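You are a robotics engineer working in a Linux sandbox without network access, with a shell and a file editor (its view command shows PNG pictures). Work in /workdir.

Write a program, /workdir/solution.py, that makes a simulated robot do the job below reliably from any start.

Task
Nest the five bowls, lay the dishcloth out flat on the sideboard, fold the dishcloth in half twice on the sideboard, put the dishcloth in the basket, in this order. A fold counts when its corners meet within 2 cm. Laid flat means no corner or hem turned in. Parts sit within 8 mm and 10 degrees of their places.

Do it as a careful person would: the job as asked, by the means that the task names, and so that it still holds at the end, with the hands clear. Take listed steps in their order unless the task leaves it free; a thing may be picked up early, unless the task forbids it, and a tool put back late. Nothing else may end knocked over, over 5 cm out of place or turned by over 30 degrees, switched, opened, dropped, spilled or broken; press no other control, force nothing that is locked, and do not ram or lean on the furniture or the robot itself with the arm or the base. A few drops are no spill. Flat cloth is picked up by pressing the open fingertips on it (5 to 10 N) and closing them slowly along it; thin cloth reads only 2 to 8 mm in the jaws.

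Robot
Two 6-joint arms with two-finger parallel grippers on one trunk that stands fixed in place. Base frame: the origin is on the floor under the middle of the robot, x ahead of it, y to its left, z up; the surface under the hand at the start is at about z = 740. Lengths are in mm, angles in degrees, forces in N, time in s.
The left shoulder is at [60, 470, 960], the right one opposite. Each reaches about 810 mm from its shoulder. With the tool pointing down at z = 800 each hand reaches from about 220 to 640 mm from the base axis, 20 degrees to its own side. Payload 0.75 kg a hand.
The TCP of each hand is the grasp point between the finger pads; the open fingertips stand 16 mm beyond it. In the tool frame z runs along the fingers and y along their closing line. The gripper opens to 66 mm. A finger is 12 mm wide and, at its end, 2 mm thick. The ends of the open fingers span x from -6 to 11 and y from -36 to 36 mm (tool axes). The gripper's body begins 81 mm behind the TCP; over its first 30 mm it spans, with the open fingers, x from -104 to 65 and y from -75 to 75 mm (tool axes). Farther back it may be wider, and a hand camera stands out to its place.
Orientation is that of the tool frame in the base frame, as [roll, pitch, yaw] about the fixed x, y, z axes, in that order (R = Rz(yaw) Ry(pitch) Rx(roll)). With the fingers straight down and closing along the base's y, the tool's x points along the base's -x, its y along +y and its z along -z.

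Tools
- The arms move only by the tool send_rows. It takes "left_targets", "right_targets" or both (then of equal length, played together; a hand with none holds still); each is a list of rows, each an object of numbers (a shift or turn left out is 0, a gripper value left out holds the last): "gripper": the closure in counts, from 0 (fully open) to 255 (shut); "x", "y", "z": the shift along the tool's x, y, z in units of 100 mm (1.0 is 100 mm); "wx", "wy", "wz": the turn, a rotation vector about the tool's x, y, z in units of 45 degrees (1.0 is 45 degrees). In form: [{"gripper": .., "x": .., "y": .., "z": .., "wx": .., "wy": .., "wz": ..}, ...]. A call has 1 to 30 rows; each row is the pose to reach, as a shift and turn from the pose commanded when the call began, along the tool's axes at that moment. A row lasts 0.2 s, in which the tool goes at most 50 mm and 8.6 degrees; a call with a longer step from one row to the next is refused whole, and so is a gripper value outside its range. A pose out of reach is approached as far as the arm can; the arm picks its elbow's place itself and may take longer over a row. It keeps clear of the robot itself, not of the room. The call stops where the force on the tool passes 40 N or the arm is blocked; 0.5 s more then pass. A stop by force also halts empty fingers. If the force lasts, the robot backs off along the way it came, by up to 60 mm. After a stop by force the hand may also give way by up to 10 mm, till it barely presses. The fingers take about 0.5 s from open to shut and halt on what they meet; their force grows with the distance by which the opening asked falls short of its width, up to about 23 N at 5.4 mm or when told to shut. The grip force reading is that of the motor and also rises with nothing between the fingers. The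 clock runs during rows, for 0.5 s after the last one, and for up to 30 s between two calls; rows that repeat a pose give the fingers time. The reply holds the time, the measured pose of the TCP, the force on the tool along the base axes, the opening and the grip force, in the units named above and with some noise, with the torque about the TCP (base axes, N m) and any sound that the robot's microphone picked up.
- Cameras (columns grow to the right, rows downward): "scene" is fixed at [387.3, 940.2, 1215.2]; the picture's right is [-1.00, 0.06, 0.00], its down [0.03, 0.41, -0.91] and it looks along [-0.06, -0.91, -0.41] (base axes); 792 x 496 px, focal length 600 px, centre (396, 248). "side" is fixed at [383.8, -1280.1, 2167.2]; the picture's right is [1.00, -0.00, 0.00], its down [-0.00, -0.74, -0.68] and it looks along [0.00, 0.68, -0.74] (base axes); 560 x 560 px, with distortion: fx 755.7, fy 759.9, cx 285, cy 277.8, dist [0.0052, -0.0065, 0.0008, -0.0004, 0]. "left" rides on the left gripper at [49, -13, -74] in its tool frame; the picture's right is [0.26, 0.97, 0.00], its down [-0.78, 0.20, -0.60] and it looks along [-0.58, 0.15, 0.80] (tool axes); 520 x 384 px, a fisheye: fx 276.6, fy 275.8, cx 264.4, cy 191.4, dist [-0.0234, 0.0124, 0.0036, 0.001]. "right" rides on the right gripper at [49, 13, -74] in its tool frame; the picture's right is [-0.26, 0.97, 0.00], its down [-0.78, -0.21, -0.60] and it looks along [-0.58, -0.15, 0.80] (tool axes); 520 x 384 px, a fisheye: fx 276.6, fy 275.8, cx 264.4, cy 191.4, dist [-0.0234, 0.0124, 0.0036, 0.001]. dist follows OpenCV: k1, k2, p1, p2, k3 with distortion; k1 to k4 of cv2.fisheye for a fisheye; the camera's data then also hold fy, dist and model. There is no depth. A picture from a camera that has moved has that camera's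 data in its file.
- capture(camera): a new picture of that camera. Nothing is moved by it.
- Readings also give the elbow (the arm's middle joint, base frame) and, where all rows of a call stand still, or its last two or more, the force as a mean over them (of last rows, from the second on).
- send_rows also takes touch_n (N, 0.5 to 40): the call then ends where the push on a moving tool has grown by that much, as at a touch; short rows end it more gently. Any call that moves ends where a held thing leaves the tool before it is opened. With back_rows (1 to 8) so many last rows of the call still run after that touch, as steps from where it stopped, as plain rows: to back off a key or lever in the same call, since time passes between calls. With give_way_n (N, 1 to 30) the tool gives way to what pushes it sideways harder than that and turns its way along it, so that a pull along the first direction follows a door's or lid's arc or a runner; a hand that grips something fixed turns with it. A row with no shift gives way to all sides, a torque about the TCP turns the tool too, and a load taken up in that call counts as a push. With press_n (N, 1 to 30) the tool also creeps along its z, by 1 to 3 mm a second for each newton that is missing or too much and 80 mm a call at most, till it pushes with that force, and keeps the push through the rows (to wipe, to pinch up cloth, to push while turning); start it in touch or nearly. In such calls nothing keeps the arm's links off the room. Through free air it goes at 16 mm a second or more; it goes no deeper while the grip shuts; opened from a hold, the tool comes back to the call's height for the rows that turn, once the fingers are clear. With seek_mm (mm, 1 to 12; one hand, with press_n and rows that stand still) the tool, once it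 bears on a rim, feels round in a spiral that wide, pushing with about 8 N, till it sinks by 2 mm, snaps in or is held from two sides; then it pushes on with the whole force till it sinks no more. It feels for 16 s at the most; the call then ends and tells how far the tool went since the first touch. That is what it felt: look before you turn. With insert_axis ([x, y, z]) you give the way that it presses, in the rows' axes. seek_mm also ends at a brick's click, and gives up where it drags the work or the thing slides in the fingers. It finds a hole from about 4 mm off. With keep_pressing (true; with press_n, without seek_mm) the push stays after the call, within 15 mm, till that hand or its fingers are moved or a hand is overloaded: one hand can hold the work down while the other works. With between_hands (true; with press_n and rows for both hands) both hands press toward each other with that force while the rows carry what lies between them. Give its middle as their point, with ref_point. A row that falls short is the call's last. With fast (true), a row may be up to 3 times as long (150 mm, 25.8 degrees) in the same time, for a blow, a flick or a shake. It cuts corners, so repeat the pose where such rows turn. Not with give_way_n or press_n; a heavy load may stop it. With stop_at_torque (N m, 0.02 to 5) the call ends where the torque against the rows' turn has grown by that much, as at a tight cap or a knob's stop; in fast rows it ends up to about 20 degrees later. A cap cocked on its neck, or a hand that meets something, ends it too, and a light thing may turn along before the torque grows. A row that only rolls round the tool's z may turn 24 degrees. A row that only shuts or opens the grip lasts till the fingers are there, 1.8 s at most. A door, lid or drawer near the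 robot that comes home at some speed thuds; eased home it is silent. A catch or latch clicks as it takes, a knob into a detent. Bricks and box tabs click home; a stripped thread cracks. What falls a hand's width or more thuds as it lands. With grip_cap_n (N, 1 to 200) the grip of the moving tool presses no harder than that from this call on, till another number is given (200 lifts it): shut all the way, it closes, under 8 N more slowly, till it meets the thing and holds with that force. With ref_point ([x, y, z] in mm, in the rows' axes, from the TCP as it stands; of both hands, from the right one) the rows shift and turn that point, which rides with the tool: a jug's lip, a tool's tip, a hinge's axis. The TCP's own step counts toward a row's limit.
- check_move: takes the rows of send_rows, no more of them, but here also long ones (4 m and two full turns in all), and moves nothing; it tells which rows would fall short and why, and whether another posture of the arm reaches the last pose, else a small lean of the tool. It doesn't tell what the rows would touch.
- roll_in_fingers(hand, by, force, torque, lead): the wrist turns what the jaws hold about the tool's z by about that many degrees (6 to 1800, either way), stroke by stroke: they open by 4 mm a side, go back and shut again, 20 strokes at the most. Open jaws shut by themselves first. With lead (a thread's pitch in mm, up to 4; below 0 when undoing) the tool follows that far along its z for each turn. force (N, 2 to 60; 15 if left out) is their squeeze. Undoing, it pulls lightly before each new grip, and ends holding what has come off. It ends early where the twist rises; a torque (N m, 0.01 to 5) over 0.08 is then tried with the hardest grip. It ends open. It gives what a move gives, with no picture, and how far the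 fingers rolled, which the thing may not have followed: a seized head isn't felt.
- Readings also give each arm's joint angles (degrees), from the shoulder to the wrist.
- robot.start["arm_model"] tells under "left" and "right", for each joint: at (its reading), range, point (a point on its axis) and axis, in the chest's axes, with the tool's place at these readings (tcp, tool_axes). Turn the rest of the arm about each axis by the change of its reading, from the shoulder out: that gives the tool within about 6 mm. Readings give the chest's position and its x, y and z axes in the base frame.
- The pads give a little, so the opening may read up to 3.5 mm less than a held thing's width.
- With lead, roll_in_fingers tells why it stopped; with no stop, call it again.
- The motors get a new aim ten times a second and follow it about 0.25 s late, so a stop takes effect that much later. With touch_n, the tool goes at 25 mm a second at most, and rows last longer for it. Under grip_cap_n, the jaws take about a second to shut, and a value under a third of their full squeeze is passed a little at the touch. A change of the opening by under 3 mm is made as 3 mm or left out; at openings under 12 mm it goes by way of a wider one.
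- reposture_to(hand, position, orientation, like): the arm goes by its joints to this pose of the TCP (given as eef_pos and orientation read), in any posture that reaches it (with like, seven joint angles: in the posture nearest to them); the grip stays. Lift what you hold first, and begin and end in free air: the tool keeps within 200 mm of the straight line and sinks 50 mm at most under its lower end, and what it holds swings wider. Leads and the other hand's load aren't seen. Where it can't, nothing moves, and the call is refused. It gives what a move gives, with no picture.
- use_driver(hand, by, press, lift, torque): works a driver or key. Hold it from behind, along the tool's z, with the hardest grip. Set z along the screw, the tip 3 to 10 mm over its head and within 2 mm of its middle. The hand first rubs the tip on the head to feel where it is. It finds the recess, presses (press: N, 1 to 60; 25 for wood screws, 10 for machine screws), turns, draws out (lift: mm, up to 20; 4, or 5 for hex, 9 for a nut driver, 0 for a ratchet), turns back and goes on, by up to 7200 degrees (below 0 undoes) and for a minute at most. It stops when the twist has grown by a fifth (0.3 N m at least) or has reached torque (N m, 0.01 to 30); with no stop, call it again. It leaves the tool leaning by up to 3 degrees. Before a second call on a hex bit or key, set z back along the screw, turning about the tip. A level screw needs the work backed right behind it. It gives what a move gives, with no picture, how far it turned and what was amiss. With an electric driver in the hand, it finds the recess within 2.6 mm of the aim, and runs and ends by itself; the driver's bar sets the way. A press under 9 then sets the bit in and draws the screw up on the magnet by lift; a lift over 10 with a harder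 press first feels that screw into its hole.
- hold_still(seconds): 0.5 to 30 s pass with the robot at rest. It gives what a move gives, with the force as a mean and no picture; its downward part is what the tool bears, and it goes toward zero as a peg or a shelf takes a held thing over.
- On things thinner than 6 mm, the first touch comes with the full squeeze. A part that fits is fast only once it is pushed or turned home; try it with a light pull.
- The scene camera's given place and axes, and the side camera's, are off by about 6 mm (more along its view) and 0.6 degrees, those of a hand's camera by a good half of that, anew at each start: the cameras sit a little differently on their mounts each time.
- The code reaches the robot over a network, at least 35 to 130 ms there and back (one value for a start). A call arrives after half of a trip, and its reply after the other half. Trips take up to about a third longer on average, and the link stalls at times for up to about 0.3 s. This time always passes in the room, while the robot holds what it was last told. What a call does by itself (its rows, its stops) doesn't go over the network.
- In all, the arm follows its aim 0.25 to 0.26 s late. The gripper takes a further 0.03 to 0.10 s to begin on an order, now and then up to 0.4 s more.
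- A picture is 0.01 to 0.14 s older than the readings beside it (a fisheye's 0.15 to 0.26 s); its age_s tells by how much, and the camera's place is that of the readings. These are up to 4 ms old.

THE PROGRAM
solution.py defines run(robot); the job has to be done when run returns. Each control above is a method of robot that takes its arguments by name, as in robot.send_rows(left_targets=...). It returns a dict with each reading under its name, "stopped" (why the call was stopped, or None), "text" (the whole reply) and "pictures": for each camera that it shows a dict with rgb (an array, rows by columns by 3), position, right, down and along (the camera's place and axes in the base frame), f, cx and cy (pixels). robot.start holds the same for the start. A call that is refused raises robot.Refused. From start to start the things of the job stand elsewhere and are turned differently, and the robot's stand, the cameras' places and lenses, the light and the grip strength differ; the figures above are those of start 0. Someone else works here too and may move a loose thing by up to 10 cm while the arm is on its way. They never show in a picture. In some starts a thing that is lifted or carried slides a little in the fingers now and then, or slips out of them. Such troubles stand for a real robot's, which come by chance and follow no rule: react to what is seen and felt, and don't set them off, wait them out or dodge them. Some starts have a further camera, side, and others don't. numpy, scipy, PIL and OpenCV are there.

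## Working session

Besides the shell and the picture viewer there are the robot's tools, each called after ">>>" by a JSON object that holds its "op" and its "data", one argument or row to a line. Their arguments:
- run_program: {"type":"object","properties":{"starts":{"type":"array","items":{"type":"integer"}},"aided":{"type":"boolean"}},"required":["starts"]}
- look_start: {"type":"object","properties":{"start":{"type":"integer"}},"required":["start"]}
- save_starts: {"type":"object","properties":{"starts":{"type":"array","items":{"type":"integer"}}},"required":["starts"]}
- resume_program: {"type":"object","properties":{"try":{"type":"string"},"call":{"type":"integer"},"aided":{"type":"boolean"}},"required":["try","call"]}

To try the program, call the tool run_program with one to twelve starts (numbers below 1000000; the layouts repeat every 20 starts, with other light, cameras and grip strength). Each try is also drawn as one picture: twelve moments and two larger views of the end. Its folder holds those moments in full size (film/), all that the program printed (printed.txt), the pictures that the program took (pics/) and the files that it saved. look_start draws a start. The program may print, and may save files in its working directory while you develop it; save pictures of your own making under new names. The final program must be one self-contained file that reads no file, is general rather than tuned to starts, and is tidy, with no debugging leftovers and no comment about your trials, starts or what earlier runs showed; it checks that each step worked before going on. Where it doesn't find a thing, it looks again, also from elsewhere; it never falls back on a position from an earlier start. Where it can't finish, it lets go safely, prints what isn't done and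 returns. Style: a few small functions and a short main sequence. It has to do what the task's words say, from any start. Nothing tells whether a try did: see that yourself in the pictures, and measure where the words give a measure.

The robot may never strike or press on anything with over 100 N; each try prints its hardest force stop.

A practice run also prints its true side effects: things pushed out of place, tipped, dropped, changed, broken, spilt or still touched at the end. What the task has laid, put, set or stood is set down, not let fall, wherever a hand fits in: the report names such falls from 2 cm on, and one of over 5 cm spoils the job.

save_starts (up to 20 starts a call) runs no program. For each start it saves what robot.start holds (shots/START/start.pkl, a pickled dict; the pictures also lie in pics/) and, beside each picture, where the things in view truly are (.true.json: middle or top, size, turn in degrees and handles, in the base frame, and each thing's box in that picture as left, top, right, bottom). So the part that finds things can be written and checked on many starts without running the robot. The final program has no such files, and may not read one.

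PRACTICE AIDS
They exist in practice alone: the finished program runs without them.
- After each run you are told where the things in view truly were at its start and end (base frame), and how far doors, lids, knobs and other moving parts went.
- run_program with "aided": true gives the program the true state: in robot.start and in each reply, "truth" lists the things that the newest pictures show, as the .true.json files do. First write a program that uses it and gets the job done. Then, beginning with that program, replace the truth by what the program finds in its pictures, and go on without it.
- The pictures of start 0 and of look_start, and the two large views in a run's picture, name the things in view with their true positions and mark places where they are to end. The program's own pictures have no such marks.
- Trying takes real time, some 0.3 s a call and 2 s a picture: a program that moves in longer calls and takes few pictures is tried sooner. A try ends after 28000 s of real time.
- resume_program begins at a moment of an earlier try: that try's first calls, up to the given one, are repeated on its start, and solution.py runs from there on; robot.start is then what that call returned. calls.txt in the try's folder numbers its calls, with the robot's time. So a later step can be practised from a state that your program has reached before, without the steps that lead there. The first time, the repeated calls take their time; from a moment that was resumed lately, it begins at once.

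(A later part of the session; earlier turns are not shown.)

View /workdir/v/a.png

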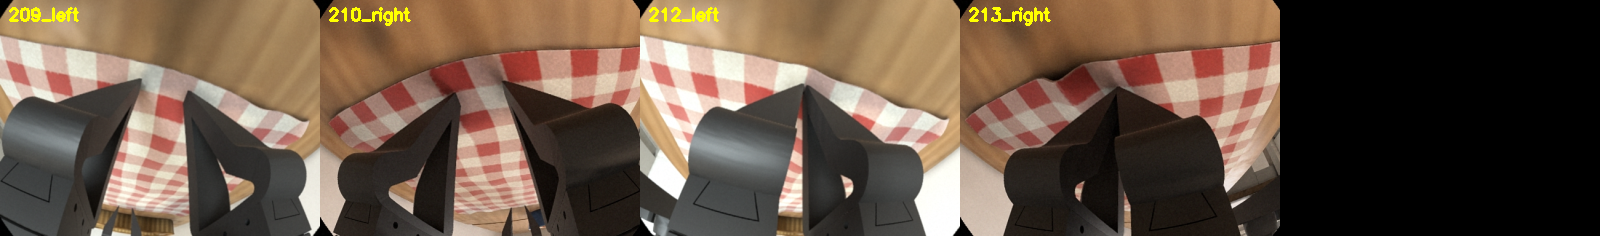

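```bash
cd /workdir && ls . src dev runs && cat src/1_core.py
```

```text
.:
__pycache__
dev
pics
runs
shots
solution.py
src
start0
v

dev:
a1.py
a10.py
a11.py
a12.py
a2.py
a3.py
a4.py
a5.py
a6.py
a7.py
a8.py
a9.py
b1.py
b2.py
build.sh
bw.py
cal.pkl
e1.py
e2.py
geo.py
hook.py
lib0.py
load.py
m1.py
m2.py
m3.py
m4.py
m5.py
m6.py
m7.py
m8.py
mont.py
tlog.py
views.py
xp.py

runs:
002_start0
003_start0
003_start1
003_start9
004_start0
004_start1
004_start10
004_start6
005_start0
006_start0
007_start0
008_start0
009_start0
010_start0
011_start14
011_start18
011_start5
012_start18
013_start18
014_start18

src:
1_core.py
2_view.py
3_bowls.py
"""Nest five bowls, spread a dishcloth, fold it in half twice and lay it in the basket.

Lengths are in mm and angles in degrees, in the robot's base frame. The arms' readings are
off by several degrees, so they are first calibrated against what the hand cameras see.
"""
import cv2
import numpy as np
from scipy.spatial.transform import Rotation

TOP = 740.0                                   # height of the sideboard's top
UP = np.array([0.0, 0.0, 1.0])
OPEN = 66.0                                   # widest opening of the fingers
TIP = np.array([3.5, 0.0, 16.0])              # middle of the fingertips, tool frame
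HAND = np.array([(x, side * y, z) for side in (-1, 1) for x, y, z in [   # the hand's outermost points
    (-106, 24, -92), (-106, 24, -140), (-37, 75, -65), (37, 75, -65), (-37, 75, -105), (37, 75, -105),
    (67, 28, -70), (-32, 55, -45), (32, 55, -45), (-40, 40, -210), (40, 40, -210)]], float)


class Unfinished(Exception):
    """A step of the job could not be done."""


# ---------------------------------------------------------------- geometry

def unit(v):
    return v / np.maximum(np.linalg.norm(v, axis=-1, keepdims=True), 1e-9)


def turn(vector):
    return Rotation.from_rotvec(vector, degrees=True).as_matrix()


def turn_vector(matrix):
    return Rotation.from_matrix(matrix).as_rotvec(degrees=True)


def level(heading):
    return np.array([np.cos(np.radians(heading)), np.sin(np.radians(heading)), 0.0])


def at(xy, height=0.0):
    """The point so high over the sideboard."""
    return np.array([xy[0], xy[1], TOP + height])


def pointing(yaw=0.0, lean=0.0, heading=0.0):
    """Tool axes: fingers down, turned by yaw, their tips then swung by lean toward heading."""
    return turn(lean * level(heading - 90)) @ turn(yaw * UP) @ np.diag([-1.0, 1.0, -1.0])


def fit(misses, expected, spread, scales, start=None):
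    """Parameters that make the misses (pixels) small, outliers aside, and stay near the expected.

    One Gauss-Newton step is made for each scale, the size of miss that still counts in full."""
    x = np.array(expected if start is None else start, float)
    stiffness = (3.0 / np.asarray(spread, float)) ** 2
    for scale in scales:
        here = misses(x)
        slopes = np.array([misses(x + step) - here for step in np.eye(len(x)) * 0.02]) / 0.02
        weighted = slopes / (1 + (here / scale) ** 2)
        x -= np.linalg.solve(weighted @ slopes.T + np.diag(stiffness),
                             weighted @ here + stiffness * (x - expected))
    return x


# ---------------------------------------------------------------- arms

class Arm:
    """One arm. Poses are (fingertip point, tool axes), corrected by the calibration."""
    JOINTS = [0, 1, 3, 4, 5, 6]
    FRICTION = np.array([0.12, 0.95, 0.35, 0.12, 0.17, 0.12])     # each joint's dead band

    def __init__(self, name, start):
        model = start["arm_model"][name]
        chest, axes = np.array(start["chest position"]), np.array(start["chest axes"])
        self.name, self.side = name, 1 if name == "left" else -1
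        self.zero, self.range = (np.array(model[key])[self.JOINTS] for key in ("at", "range"))
        self.points = chest + np.array(model["point"])[self.JOINTS] @ axes
        self.axes = unit(np.array(model["axis"])[self.JOINTS] @ axes)
        self.tool = (chest + model["tcp"] @ axes,
                     Rotation.from_matrix((model["tool_axes"] @ axes).T).as_matrix())
        self.offset = np.zeros(6)             # true joint angles less their readings
        self.sag = np.zeros(6)                # what the command needs beyond the aim
        self.read(start)
        self.rebase()
        tcp, axes, _ = self.chain(self.joints)
        picture = start["pictures"][name]
        lens = np.array([picture[key] for key in ("right", "down", "along")]).T
        self.mount = ((picture["position"] - tcp) @ axes,
                      Rotation.from_matrix(axes.T @ lens).as_matrix())

    def chain(self, joints):
        """TCP, tool axes and Jacobian at these joint angles."""
        spin, shift, points, axes = np.eye(3), np.zeros(3), [], []
        turns = turn(self.axes * (joints - self.zero)[:, None])
        for step, point, axis in zip(turns, self.points, self.axes):
            points.append(spin @ point + shift)
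            axes.append(spin @ axis)
            shift, spin = shift + spin @ (point - step @ point), spin @ step
        tcp, axes = spin @ self.tool[0] + shift, np.array(axes)
        jacobian = np.vstack([np.radians(np.cross(axes, tcp - points)).T, 3 * axes.T])
        return tcp, spin @ self.tool[1], jacobian

    def solve(self, tcp, axes, joints):
        """Joint angles near the given ones for a pose of the TCP, or None."""
        for _ in range(30):
            here, now, jacobian = self.chain(joints)
            miss = np.r_[tcp - here, 3 * turn_vector(axes @ now.T)]
            if np.linalg.norm(miss) < 0.03:
                return joints
            step = np.linalg.solve(jacobian.T @ jacobian + 0.01 * np.eye(6), jacobian.T @ miss)
            joints = joints + step / max(1.0, abs(step).max() / 25)
        return None

    def joints_for(self, pose, near):
        """Readings at which the fingertips truly have this pose, or None."""
        joints = self.solve(pose[0] - pose[1] @ TIP, pose[1], near + self.offset)
        return None if joints is None else joints - self.offset

    def pose_at(self, joints):
        tcp, axes, _ = self.chain(joints + self.offset)
        return tcp + axes @ TIP, axes

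    def ease(self, pose):
        """Degrees to spare in a pose before a joint limit, a stretched elbow or a straight wrist."""
        reach = pose[0] - self.points[0]
        bearing = -self.side * np.degrees(np.arctan2(reach[1], reach[0]))
        yaw = np.degrees(np.arctan2(-pose[1][0, 1], pose[1][1, 1]))
        joints = self.joints_for(pose, np.array([bearing, 30, 80, 0, 65, bearing + self.side * yaw]))
        if joints is None:
            return -90.0
        limits = np.r_[joints - self.range[:, 0], self.range[:, 1] - joints].min()
        return min(limits - 3, joints[2] - 28, joints[4] - 12)

    def read(self, reply):
        axes = Rotation.from_euler("xyz", reply[self.name + "_orientation"], degrees=True)
        joints = np.array(reply[self.name + "_joint angles"])[self.JOINTS]
        exact = self.solve(np.array(reply[self.name + "_eef_pos"]), axes.as_matrix(), joints)
        self.joints = joints if exact is None else exact
        self.width = reply[self.name + "_width"]
        self.force = np.array(reply[self.name + "_force"])

    def rebase(self):
        """Take the present readings as the command, as the robot does after a stop."""
        self.aim, self.command, self.lead = self.joints, self.joints, np.zeros(6)

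    @property
    def pose(self):
        return self.pose_at(self.joints)

    @property
    def goal(self):
        return self.pose_at(self.aim)

    def commands_along(self, poses):
        """Joint commands that lead through the poses, with the friction's slack taken up."""
        aim, lead, commands = self.aim, self.lead, []
        for pose in poses:
            joints = self.joints_for(pose, aim)
            if joints is None:
                raise Unfinished(f"the {self.name} hand cannot reach {pose[0].round()}")
            aim, lead = joints, np.clip(lead + 5 * (joints - aim), -self.FRICTION, self.FRICTION)
            commands.append(aim + lead + self.sag)
        return commands, aim, lead

    def row(self, base, command):
        """The row that takes the arm from one joint command to another."""
        (tcp0, axes0, _), (tcp, axes, _) = self.chain(base), self.chain(command)
        return np.r_[(tcp - tcp0) @ axes0 / 100, turn_vector(axes0.T @ axes) / 45]


def between(start, end, share):
    return (start[0] + share * (end[0] - start[0]),
            turn(share * turn_vector(end[1] @ start[1].T)) @ start[1])


def shifted(pose, shift):
    return pose[0] + shift, pose[1]


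class Body:
    """Both arms, the link to the robot and what is known of the sideboard."""

    def __init__(self, robot):
        self.robot = robot
        self.left, self.right = Arm("left", robot.start), Arm("right", robot.start)
        self.arms = (self.left, self.right)
        self.front = self.wall = None         # x of the top's front and back edges

    def send(self, commands, grip=None, **options):
        """Play joint commands {arm: [...]}, with openings per row; False if the robot stopped."""
        trail = {arm: [arm.command] for arm in commands}
        widths = []
        for index in range(len(next(iter(commands.values())))):
            steps = [arm.row(trail[arm][-1], commands[arm][index]) for arm in commands]
            parts = int(max(max(np.linalg.norm(s[:3]) / 0.46, np.linalg.norm(s[3:]) / 0.18)
                            for s in steps)) + 1
            for arm in commands:
                trail[arm] += list(np.linspace(trail[arm][-1], commands[arm][index], parts + 1)[1:])
            widths += [None if grip is None else grip[index]] * parts
        for first in range(0, len(widths), 30):
            targets = {}
            for arm in commands:
                rows = []
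                for command, width in zip(trail[arm][first + 1:first + 31], widths[first:]):
                    row = arm.row(trail[arm][first], command).tolist()
                    rows.append(dict(zip(("x", "y", "z", "wx", "wy", "wz"), row)))
                    if width is not None:
                        rows[-1]["gripper"] = float(255 * (1 - width / OPEN))
                targets[arm.name + "_targets"] = rows
                arm.command = command
            reply = self.robot.send_rows(**targets, **options)
            for arm in self.arms:
                arm.read(reply)
            if reply["stopped"] or "out of reach" in reply["text"]:
                for arm in commands:
                    arm.rebase()
                return False
        return True

    def move(self, routes, speed=180.0, width=None, rest=1):
        """Take arms through their poses {arm: [...]} in step; False if the robot stopped."""
        trails = {arm: [arm.goal] for arm in routes}
        for index in range(len(next(iter(routes.values())))):
            legs = [(trails[arm][-1], routes[arm][index]) for arm in routes]
            rows = int(max(max(np.linalg.norm(b[0] - a[0]) / (0.2 * speed),
                               np.linalg.norm(turn_vector(b[1] @ a[1].T)) / 7) for a, b in legs)) + 1
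            for arm, (start, end) in zip(routes, legs):
                trails[arm] += [between(start, end, k / rows) for k in range(1, rows + 1)]
        plans = {arm: arm.commands_along(trails[arm][1:] + trails[arm][-1:] * rest) for arm in routes}
        commands = {arm: plan[0] for arm, plan in plans.items()}
        for arm, plan in plans.items():
            arm.aim, arm.lead = plan[1:]
        count = len(next(iter(commands.values())))
        return self.send(commands, None if width is None else [width] * count)

    def go(self, routes, tolerance=None, **how):
        """Move through free air and, with a tolerance, correct until the readings are within it."""
        if not self.move(routes, **how):
            raise Unfinished("an arm met something on its way")
        for _ in range(5 if tolerance else 0):
            off = [arm for arm in routes if np.linalg.norm(arm.pose[0] - arm.goal[0]) > tolerance]
            if not off:
                break
            for arm in off:
                miss = arm.aim - arm.joints
                arm.lead = np.where(abs(miss) > 0.1, np.sign(miss) * arm.FRICTION, arm.lead)
                arm.sag = np.clip(arm.sag + miss * (abs(miss) > 0.1), -2, 2)
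            self.send({arm: [arm.aim + arm.lead + arm.sag] * 2 for arm in off})

    def fingers(self, arms, width, rows=1):
        """Bring the fingers to an opening, over so many rows."""
        widths = np.linspace(max(arm.width for arm in arms), width, rows + 1)[1:]
        return self.send({arm: [arm.command] * rows for arm in arms}, list(widths))

    def room(self, pose):
        """How far the hand stays from the wall and from the robot's stand."""
        depth = pose[0][0] + (HAND - TIP) @ pose[1][0]
        return min(self.wall - depth.max(), depth.min() - self.front + 50)

    def park_pose(self, arm):
        return at((340, 400 * arm.side), 210), pointing()

    def begin(self, arm):
        """Go to the rest pose by an absolute move, so that the command is known from here on."""
        tip, axes = self.park_pose(arm)
        angles = Rotation.from_matrix(axes).as_euler("xyz", degrees=True)
        reply = self.robot.reposture_to(hand=arm.name, position=(tip - axes @ TIP).tolist(),
                                        orientation=angles.tolist())
        arm.read(reply)
        arm.rebase()
        arm.aim = arm.command = arm.joints_for((tip, axes), arm.joints)

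    def look(self, arm):
        picture = self.robot.capture(camera=arm.name)["pictures"][arm.name]
        return View(picture, arm)
```

```bash
cd /workdir && cat src/2_view.py src/3_bowls.py
```

```text
# ---------------------------------------------------------------- pictures

FINGER_CORNER = np.array([9.0, 33.0, 15.0])   # an open finger's corner nearest to the camera
FINGER_HULL = np.array([[10, -1, 16], [-2, -1, 16], [10, 3, 16], [23, 18, -40], [30, 22, -50],
                        [30, -1, -50], [-17, -1, -55], [-12, 0, -80], [10, 30, -75]], float)


class View:
    """A hand camera's picture, with the arm's state when it was taken."""

    def __init__(self, picture, arm):
        self.arm, self.joints, self.width = arm, arm.joints, arm.width
        self.rgb = cv2.GaussianBlur(picture["rgb"].astype(np.float32), (0, 0), 0.7)
        hue, self.saturation, self.value = cv2.split(cv2.cvtColor(self.rgb, cv2.COLOR_RGB2HSV))
        self.hue = np.where(hue > 300, hue - 360, hue)
        self.focal = np.array([picture["f"], picture["fy"]])
        self.centre = np.array([picture["cx"], picture["cy"]])
        self.bend = np.r_[np.array(picture["dist"])[::-1], 1.0]
        self.place()

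    def place(self):
        """Work out the camera's pose from the arm's present calibration."""
        tcp, axes, _ = self.arm.chain(self.joints + self.arm.offset)
        self.tool = tcp, axes
        self.eye, self.axes = tcp + axes @ self.arm.mount[0], axes @ self.arm.mount[1]

    def pixels(self, points):
        local = (points - self.eye) @ self.axes
        angle = np.arctan2(np.linalg.norm(local[..., :2], axis=-1), local[..., 2])[..., None]
        return unit(local[..., :2]) * angle * np.polyval(self.bend, angle ** 2) * self.focal + self.centre

    def sights(self, pixels):
        """Directions of the pixels in the camera's own axes."""
        plane = (pixels - self.centre) / self.focal
        angle = bent = np.linalg.norm(plane, axis=-1, keepdims=True)
        for _ in range(4):
            angle = bent / np.polyval(self.bend, angle ** 2)
        return np.concatenate([unit(plane) * np.sin(angle), np.cos(angle)], axis=-1)

    def on_level(self, pixels, height=0.0):
        rays = self.sights(pixels) @ self.axes.T
        return self.eye + rays * (TOP + height - self.eye[2]) / np.minimum(rays[..., 2:], -1e-3)

    def tool_pixels(self, points):
        return self.pixels(self.tool[0] + points @ self.tool[1].T)

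    def hidden(self):
        """Mask of the picture's border and of what the fingers cover."""
        mask = np.ones(self.value.shape, np.uint8)
        mask[2:-2, 2:-2] = self.value[2:-2, 2:-2] < 12
        share = np.linspace(0, 1, 12)[:, None, None, None]
        for side in (-1, 1):
            hull = (FINGER_HULL + [0, self.width / 2, 0]) * [1, side, 1]
            lines = (hull[:, None] * share + hull * (1 - share)).reshape(-1, 3)
            cv2.fillConvexPoly(mask, cv2.convexHull(self.tool_pixels(lines).astype(np.int32)), 1)
        return grow(mask, 3)

    def coloured(self, low, high, least, most=1.0):
        """Mask of a range of hue and saturation."""
        return ((self.hue >= low) & (self.hue <= high) & (self.saturation >= least)
                & (self.saturation <= most) & (self.value > 20))

    def outline(self, contour, barred):
        """Sub-pixel sights along a contour, off the barred mask, weighted by the edge's sharpness."""
        along = np.roll(contour, -4, 0) - np.roll(contour, 4, 0)
        keep = ~barred[contour[:, 1], contour[:, 0]] & (np.arange(len(contour)) % 3 == 0)
        points, across = contour[keep], unit(along[keep, ::-1] * [-1.0, 1.0])
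        if len(points) < 8:
            return np.zeros((0, 3)), np.zeros(0)
        steps = np.arange(-3, 3.1, 0.25)
        profile = sample(self.rgb, points[:, None] + across[:, None] * steps[:, None])
        slope = np.linalg.norm(profile[:, 4:] - profile[:, :-4], axis=2)
        peak = np.maximum(slope - 0.85 * slope.max(1, keepdims=True), 0) + 1e-9
        shift = peak @ steps[2:-2] / peak.sum(1)
        return self.sights(points + across * shift[:, None]), np.clip(slope.max(1) / 15, 0.1, 1)


def sample(image, pixels):
    pixels = pixels.astype(np.float32)
    return cv2.remap(image, pixels[..., 0], pixels[..., 1], cv2.INTER_LINEAR)


def disc(radius):
    return cv2.getStructuringElement(cv2.MORPH_ELLIPSE, (2 * radius + 1,) * 2)


def grow(mask, radius):
    return cv2.dilate(mask.astype(np.uint8), disc(radius)) > 0


def shrink(mask, radius):
    return cv2.erode(mask.astype(np.uint8), disc(radius)) > 0


def contours(mask, least_area):
    """Outer contours of a mask, the largest first."""
    found, _ = cv2.findContours(mask.astype(np.uint8), cv2.RETR_EXTERNAL, cv2.CHAIN_APPROX_NONE)
    found = sorted(found, key=cv2.contourArea, reverse=True)
    return [contour[:, 0] for contour in found if cv2.contourArea(contour) >= least_area]


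# ---------------------------------------------------------------- seeing the bowls

class Bowl:
    """A bowl of the set: a cone's frustum of known size and colour, and where its foot is."""

    def __init__(self, name, rim, height, foot, colour):
        self.name, self.rim, self.height, self.colour = name, rim, height, colour
        self.flare = (rim - foot) / height
        self.place = None

    def blob(self, view, within):
        """Contour of the largest patch of its colour near its place (anywhere, if that is unknown)."""
        mask = shrink(grow(view.coloured(*self.colour), 1), 1)
        best, best_size = None, 0.0
        for contour in contours(mask, 120):
            middle = view.on_level(contour.mean(0), 0.7 * self.height)
            if self.place is not None and np.linalg.norm((middle - self.place)[:2]) > within:
                continue
            filled = cv2.fillPoly(np.zeros(mask.shape, np.uint8), [contour], 1)
            size = (cv2.distanceTransform(filled, cv2.DIST_L2, 3).max()
                    * np.linalg.norm(middle - view.eye) / view.focal[0])
            if best_size < size < 1.6 * self.rim and size > (0.25 if within < 99 else 0.62) * self.rim:
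                best, best_size = contour, size
        return best

    def barred(self, view, bowls):
        """Mask of where the fingers or a bowl that stands elsewhere may cut its outline."""
        mask = view.hidden()
        for other in bowls:
            if other is not self and np.linalg.norm((other.place - self.place)[:2]) > 25:
                mask |= grow(shrink(view.coloured(*other.colour), 2), 4)
        return mask

    def sightings(self, view, bowls, within):
        """Sights along its outline, and their weights."""
        contour = self.blob(view, within)
        if contour is None:
            return np.zeros((0, 3)), np.zeros(0)
        return view.outline(contour, self.barred(view, bowls))

    def misses(self, view, sights, foot, axes=np.eye(3)):
        """By how many pixels the sights pass outside its silhouette, with its foot there."""
        eye, rays = (view.eye - foot) @ axes, sights @ view.axes.T @ axes
        drift = rays[:, :2] / np.minimum(rays[:, 2:], -0.02)
        start, pace = eye[:2] - drift * eye[2], np.linalg.norm(drift, axis=1) + 1e-9
        along = (start * drift).sum(1) / pace
        aside = np.sqrt(np.maximum((start ** 2).sum(1) - along ** 2, 0))
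        ratio = np.minimum(self.flare / pace, 0.9999)
        height = np.clip((aside * ratio / np.sqrt(1 - ratio ** 2) - along) / pace, 0, self.height)
        point = start + drift * height[:, None]
        gap = np.linalg.norm(point, axis=1) - self.rim + self.flare * (self.height - height)
        distance = np.hypot(np.linalg.norm(point - eye[:2], axis=1), eye[2] - height)
        return gap / np.hypot(1, (unit(point) * drift).sum(1)) / distance * view.focal[0]


def bowl_set():
    """The five bowls, the largest first."""
    return [Bowl("blue", 55.7, 50.3, 46.2, (196, 240, 0.30)),
            Bowl("green", 47.7, 46.4, 37.8, (76, 160, 0.30)),
            Bowl("yellow", 40.2, 42.5, 30.8, (34, 64, 0.68)),
            Bowl("orange", 32.2, 38.6, 22.9, (14, 31, 0.72)),
            Bowl("red", 24.4, 34.8, 14.8, (-14, 12, 0.63))]


# ---------------------------------------------------------------- calibration

SURVEY = {  # fingertip place, yaw, lean and its heading: varied enough to tell the joints apart
    "right": [((380, -280, 960), 0, 0, 0), ((430, -90, 950), 90, 40, 90), ((380, 30, 975), 60, 25, 80),
              ((335, 20, 970), 20, 38, 80), ((370, 70, 895), 45, 35, 70), ((420, 90, 870), 90, 35, 70),
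              ((370, -60, 885), 90, 0, 0), ((430, -30, 850), 0, 20, 0)],
    "left": [((365, 120, 900), -30, 22, -70), ((435, 150, 900), 60, 25, 90), ((405, 170, 925), 20, 22, 90),
             ((470, 260, 935), 0, -15, 0), ((435, 325, 875), -70, 20, -90), ((385, 255, 865), 0, 20, 0),
             ((400, 200, 865), -90, 0, 0), ((370, 250, 980), 0, 0, 0)]}
WOOD = (16, 44, 0.27, 0.68)


def finger_corners(views):
    """Pixels of the two open fingers' corners: the dark shapes that stay put in all the views."""
    steady = np.percentile([view.value for view in views], 75, axis=0).astype(np.float32)
    corners = []
    for side in (-1, 1):
        corner = FINGER_CORNER * [1, side, 1]
        expected, beyond = views[0].tool_pixels(np.array([corner, corner + [1.2, -0.6 * side, 0.6]]))
        left, top = expected.astype(int) - 40
        window = cv2.resize(steady[top:top + 100, left:left + 80], None, fx=4, fy=4)
        split, _ = cv2.threshold(window.astype(np.uint8), 0, 1, cv2.THRESH_OTSU)
        split = (np.median(window[window <= split]) + np.percentile(window[window > split], 15)) / 2
        contour = contours(window < split, 0)[0]
        ahead = contour @ unit(beyond - expected)
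        corners.append((contour[ahead > ahead.max() - 2].mean(0) - 1.5) / 4 + (left, top))
    return np.array(corners)


def board_sightings(view, bowls):
    """Sights along the outline of the bare wood."""
    barred = view.hidden()
    for bowl in bowls:
        barred |= grow(shrink(view.coloured(*bowl.colour), 1), 6)
    found = [view.outline(contour, barred)[0] for contour in contours(shrink(grow(
        view.coloured(*WOOD), 1), 1), 1500)]
    sights = np.vstack(found + [np.zeros((0, 3))])
    rays = sights @ view.axes.T
    points = view.eye + rays * (TOP - view.eye[2]) / np.minimum(rays[:, 2:], -1e-3)
    near = (np.linalg.norm(points - view.eye, axis=1) < 550) & (abs(points[:, 1]) < 420)
    return sights[near], points[near, 0]


def commonest(values, low, high):
    marks = np.arange(low, high)
    return float(marks[np.argmax([(abs(values - mark) < 3).sum() for mark in marks])])


def adjust(body, bowls, views, nominal, corners, state, within, scales):
    """Fit joint offsets, camera mounts, the bowls' places and the top's edges to all the views."""
    def apply(x):
        for arm, part in zip(body.arms, (x[:12], x[12:24])):
            arm.offset = part[:6]
            arm.mount = (nominal[arm][0] + part[6:9], nominal[arm][1] @ turn(part[9:]))
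        for bowl, xy in zip(bowls, x[24:34].reshape(5, 2)):
            bowl.place = at(xy)
        body.front, body.wall = x[34:]
        for view in views:
            view.place()

    def residuals(x):
        apply(x)
        parts = []
        for arm in body.arms:
            view = next(view for view in views if view.arm is arm)
            miss = view.tool_pixels(FINGER_CORNER * [[1, -1, 1], [1, 1, 1]]) - corners[arm]
            parts += [miss.ravel() / 2] * 60
        parts += [bowl.misses(view, sights, bowl.place) * weight for view, bowl, sights, weight in rims]
        for view, edge, sights in edges:
            normal = unit(np.cross([0, 1, 0], at((x[34 + edge], 0)) - view.eye))
            parts.append(0.6 * view.focal[0] * sights @ view.axes.T @ normal)
        return np.concatenate(parts)

    apply(state)
    rims = [(view, bowl, *bowl.sightings(view, bowls, within)) for view in views for bowl in bowls]
    wood = [(view, *board_sightings(view, bowls)) for view in views]
    depths = np.concatenate([xs for _, _, xs in wood])
    state = np.r_[state[:34], commonest(depths, 200, 320), commonest(depths, 580, 700)]
    edges = [(view, edge, sights[abs(xs - state[34 + edge]) < within / 4])
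             for view, sights, xs in wood for edge in (0, 1) if within < 60]
    spread = np.r_[np.tile([3, 2, 2, 6, 3, 5, 5, 5, 5, 0.35, 0.35, 0.35], 2), np.full(12, 40.0)]
    state = fit(residuals, np.r_[np.zeros(24), state[24:]], spread, scales, state)
    apply(state)
    return state


def calibrate(body, bowls, views):
    nominal = {arm: arm.mount for arm in body.arms}
    corners = {arm: finger_corners([view for view in views if view.arm is arm]) for arm in body.arms}
    places = []
    for bowl in bowls:
        blobs = [(view, bowl.blob(view, np.inf)) for view in views]
        seen = [view.on_level(blob.mean(0), 0.7 * bowl.height) for view, blob in blobs if blob is not None]
        if len(seen) < 2:
            raise Unfinished(f"the {bowl.name} bowl was not found")
        places += list(np.median(seen, axis=0)[:2])
    state = np.r_[np.zeros(24), places, 0, 0]
    for within, scales in ((90, np.geomspace(30, 3, 8)), (50, (3, 2, 1.5, 1)), (30, [0.7] * 6)):
        state = adjust(body, bowls, views, nominal, corners, state, within, scales)


def survey(body):
    """Pictures of the sideboard from both hands in varied postures."""
    views = []
    for arm in (body.right, body.left):
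        for place, *angles in SURVEY[arm.name]:
            body.go({arm: [(np.array(place, float), pointing(*angles))]}, rest=2, width=OPEN)
            arm.sag = arm.sag + 0.3 * (arm.aim - arm.joints)
            views.append(body.look(arm))
        if arm is body.right:
            body.go({arm: [body.park_pose(arm)]})
    return views


# ---------------------------------------------------------------- nesting the bowls

BITE = 11.0                                   # how far the fingertips go down a bowl's wall
CARRY = 62.0                                  # height of a carried bowl's foot: over all the rims
NARROWING = np.geomspace(12, 0.8, 10)


def find_bowl(view, bowl, bowls, within=130):
    """Update the bowl's place from a view; False if it does not show there, standing upright."""
    sights, weights = bowl.sightings(view, bowls, within)
    if len(sights) < 18:
        return False
    height = bowl.place[2] - TOP
    middle = view.on_level(bowl.blob(view, within).mean(0), height + 0.7 * bowl.height)
    best, best_count = None, 0
    for start in (bowl.place, middle):
        xy = fit(lambda xy: bowl.misses(view, sights, at(xy, height)) * weights,
                 start[:2], (60, 60), NARROWING)
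        count = (abs(bowl.misses(view, sights, at(xy, height))) < 2.5).sum()
        if count > best_count:
            best, best_count = xy, count
    span = bowl.rim / np.linalg.norm(middle - view.eye) * view.focal[0]
    if best_count < max(0.45 * len(sights), 0.4 * span):
        return False
    bowl.place = at(best, height)
    return True


def overlook(body, arm, point, distance=230):
    """A view of a point from as nearly straight above as the arm allows."""
    sight = np.array([-0.33, 0.08 * arm.side, 0.94])
    bearing = np.degrees(np.arctan2(*(point - arm.points[0])[1::-1]))
    for lean, heading in ((-16, 0), (-8, 0), (0, 0), (10, bearing), (20, bearing), (30, bearing)):
        axes = pointing(0, lean, heading)
        pose = point - axes @ (distance * sight + arm.mount[0] - TIP), axes
        if arm.ease(pose) > 8 and body.room(pose) > 15:
            break
    travel(body, arm, pose, rest=2, width=OPEN)
    return body.look(arm)


def travel(body, arm, pose, clearance=75.0, **how):
    """Go to a pose by a way on which the fingertips keep a height over the sideboard."""
    ends = [(at(p, max(p[2] - TOP, clearance)), axes) for p, axes in (arm.goal, pose)]
    route = [end for end, own in zip(ends, (arm.goal, pose)) if end[0][2] > own[0][2] + 1]
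    body.go({arm: route + [pose]}, **how)


def search_bowl(body, arm, bowl, bowls):
    """Look for a bowl from over its last place, then from over other parts of the sideboard."""
    for point in (bowl.place, at((400, 330)), at((520, 300)), at((480, 150)), at((360, 150))):
        view = overlook(body, arm, point + 25 * UP, 270)
        for other in bowls:
            if other is not bowl and other.place[2] == TOP:
                find_bowl(view, other, bowls)
        if find_bowl(view, bowl, bowls, 250):
            return
    raise Unfinished(f"the {bowl.name} bowl was not found standing upright")


def rim_grip(bowl, foot, bearing, flip, lean):
    """Pose of the fingers astride the bowl's wall, on the side that the bearing names."""
    out = level(bearing)
    down, across = -unit(UP + bowl.flare * out), flip * unit(out - bowl.flare * UP)
    axes = np.column_stack([np.cross(across, down), across, down]) @ turn([0, lean, 0])
    return foot + UP * (bowl.height - BITE) + out * (bowl.rim - 1.3 - bowl.flare * BITE), axes


def plan_grip(body, arm, bowl, host, standing):
    """Choose (bearing, flip, lean) to take a bowl and the bearing at which to set it in its host."""
    def cost(foot, bearing, flip, lean):
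        pose = rim_grip(bowl, foot, bearing, flip, lean)
        facing = np.degrees(np.arccos(np.clip(-unit(pose[1][:2, 0])[0], -1, 1)))
        if body.room(pose) < 8 or facing > 125:
            return np.inf
        ease = min(arm.ease(pose), arm.ease(shifted(pose, CARRY * UP)))
        return (np.inf if ease < 0 else max(0, 25 - ease) + max(0, 30 - body.room(pose))
                + 0.2 * abs(lean) + 0.02 * facing)

    def crowding(bearing):
        finger = bowl.place + level(bearing) * (bowl.rim + 12)
        gap = min(np.linalg.norm((other.place - finger)[:2]) - other.rim for other in standing)
        return 3 * max(0, 22 - gap)

    plans = []
    for flip in (-1, 1):
        for lean in (0, -12, 12, -24, 24):
            picks = {b: cost(bowl.place, b, flip, lean) + crowding(b) for b in range(0, 360, 15)}
            puts = {b: cost(host.place, b, flip, lean) for b in range(0, 360, 15)}
            for pick in picks:
                for put in puts:
                    swing = abs((put - pick + 180) % 360 - 180)
                    if swing <= 90:
                        plans.append((picks[pick] + puts[put] + 0.05 * swing, pick, flip, lean, put))
    if not np.isfinite(min(plans)[0]):
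        raise Unfinished(f"the {bowl.name} bowl is out of reach")
    return min(plans)[1:]


def held_pose(view, bowl, bowls, grip):
    """Foot and axes of a held bowl as seen from the fingertips, or None if it is not in them."""
    tip, axes = view.tool[0] + view.tool[1] @ TIP, view.tool[1]
    gripped = rim_grip(bowl, np.zeros(3), *grip)

    def hanging(x):
        spin = turn(x[3:]) @ gripped[1].T
        return x[:3] - spin @ gripped[0], spin

    def misses(x):
        foot, spin = hanging(x)
        return bowl.misses(view, sights, tip + axes @ foot, axes @ spin)

    contour = contours(shrink(grow(view.coloured(*bowl.colour), 1), 1), 1500)
    if not contour:
        return None
    sights, weights = view.outline(np.vstack(contour[:2]), bowl.barred(view, bowls))
    if len(sights) < 15:
        return None
    x = fit(lambda x: misses(x) * weights, np.zeros(6), (1, 0.4, 2, 1.5, 6, 1.5), 2 * NARROWING)
    trace("held", bowl.name, x.round(1), len(sights), (abs(misses(x)) < 3).mean().round(2))
    if (abs(misses(x)) < 3).mean() < 0.35 or x[2] > BITE + 4:
        return None
    return hanging(x)


def pick_bowl(body, arm, bowl, bowls, host):
    """Take a bowl by its rim and lift it; the grip and the bearing planned for setting it down."""
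    standing = [other for other in bowls if other is not bowl]
    for _ in range(5):
        planned = bowl.place
        *grip, put = plan_grip(body, arm, bowl, host, standing)
        lift = UP * (68 + BITE - bowl.height)
        travel(body, arm, shifted(rim_grip(bowl, planned, *grip), lift), width=OPEN, tolerance=2.5, rest=2)
        if not find_bowl(body.look(arm), bowl, bowls):
            search_bowl(body, arm, bowl, bowls)
        elif np.linalg.norm(bowl.place - planned) < 12:
            break
    else:
        raise Unfinished(f"the {bowl.name} bowl could not be lined up")
    trace("pick", bowl.name, bowl.place.round(1), (bowl.place - planned).round(1), grip, put)
    pose = rim_grip(bowl, bowl.place, *grip)
    body.fingers([arm], 22)
    body.go({arm: [shifted(pose, 22 * unit(UP + bowl.flare * level(grip[0]))), pose]}, speed=70, tolerance=1.2)
    trace("at", (arm.pose[0] - pose[0]).round(1), arm.force)
    body.fingers([arm], 0, rows=4)
    body.go({arm: [shifted(pose, CARRY * UP)]}, speed=90, rest=2)
    return grip, put


def nest_one(body, arm, bowl, bowls, host):
    """Carry a bowl over its host and lower it in; False if it left the fingers on the way."""
    grip, put = pick_bowl(body, arm, bowl, bowls, host)
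    base = bowls[0]
    seat = base.height - bowl.height
    if held_pose(body.look(arm), bowl, bowls, grip) is None:
        return False
    body.go({arm: [rim_grip(bowl, at(host.place, CARRY), put, *grip[1:])]}, speed=130, tolerance=2, rest=2)
    view = body.look(arm)
    held = held_pose(view, bowl, bowls, grip)
    if held is None:
        return False
    before = base.place
    if find_bowl(view, base, bowls):
        trace("base", (base.place - before).round(1))
        base.place = before
    tilt = np.cross(arm.goal[1] @ held[1][:, 2], UP)
    axes = turn(unit(tilt) * np.degrees(np.arcsin(np.linalg.norm(tilt)))) @ arm.goal[1]

    def pose(height):
        return at((host.place + base.place) / 2, height) - axes @ held[0], axes

    body.go({arm: [pose(CARRY), pose(seat + 22)]}, speed=80, tolerance=1.2)
    body.go({arm: [pose(seat + 5)]}, speed=40)
    trace("put", (arm.pose[0] - arm.goal[0]).round(1), arm.force, arm.width)
    body.go({arm: [shifted(arm.goal, -2 * level(put))]}, width=8, rest=3)
    body.go({arm: [shifted(arm.goal, 25 * unit(UP + bowl.flare * level(put)))]}, speed=60, rest=0)
    bowl.place = at(host.place, seat)
    return True


def nest_bowls(body, bowls):
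    arm = body.left
    for host, bowl in zip(bowls, bowls[1:]):
        for _ in range(4):
            if nest_one(body, arm, bowl, bowls, host):
                view = overlook(body, arm, at(host.place, 50), 190)
                for each in bowls[:bowls.index(bowl) + 1]:
                    trace("nested", each.name, find_bowl(view, each, bowls), each.place.round(1))
                break
            body.fingers([arm], OPEN)
            search_bowl(body, arm, bowl, bowls)
        else:
            raise Unfinished(f"the {bowl.name} bowl could not be nested")



def slide_nest(body, bowls, y):
    """Push the nest along the sideboard to y, cradled between the open fingertips."""
    arm, base = body.left, bowls[0]

    def cradle(foot_y, height):
        return at((base.place[0], foot_y - 44), height), pointing(90, 24, 90)

    travel(body, arm, cradle(base.place[1] - 22, 75), width=OPEN)
    body.go({arm: [cradle(base.place[1] - 16, 18)]}, speed=70, tolerance=2)
    body.look(arm)
    body.go({arm: [cradle(y, 18)]}, speed=40, rest=2)
    trace(arm.force, (arm.pose[0] - arm.goal[0]).round(1))
    body.look(arm)
    body.go({arm: [cradle(y - 20, 22), cradle(y - 25, 80)]}, speed=70)
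    for bowl in bowls:
        bowl.place = np.array([base.place[0], y, bowl.place[2]])
```

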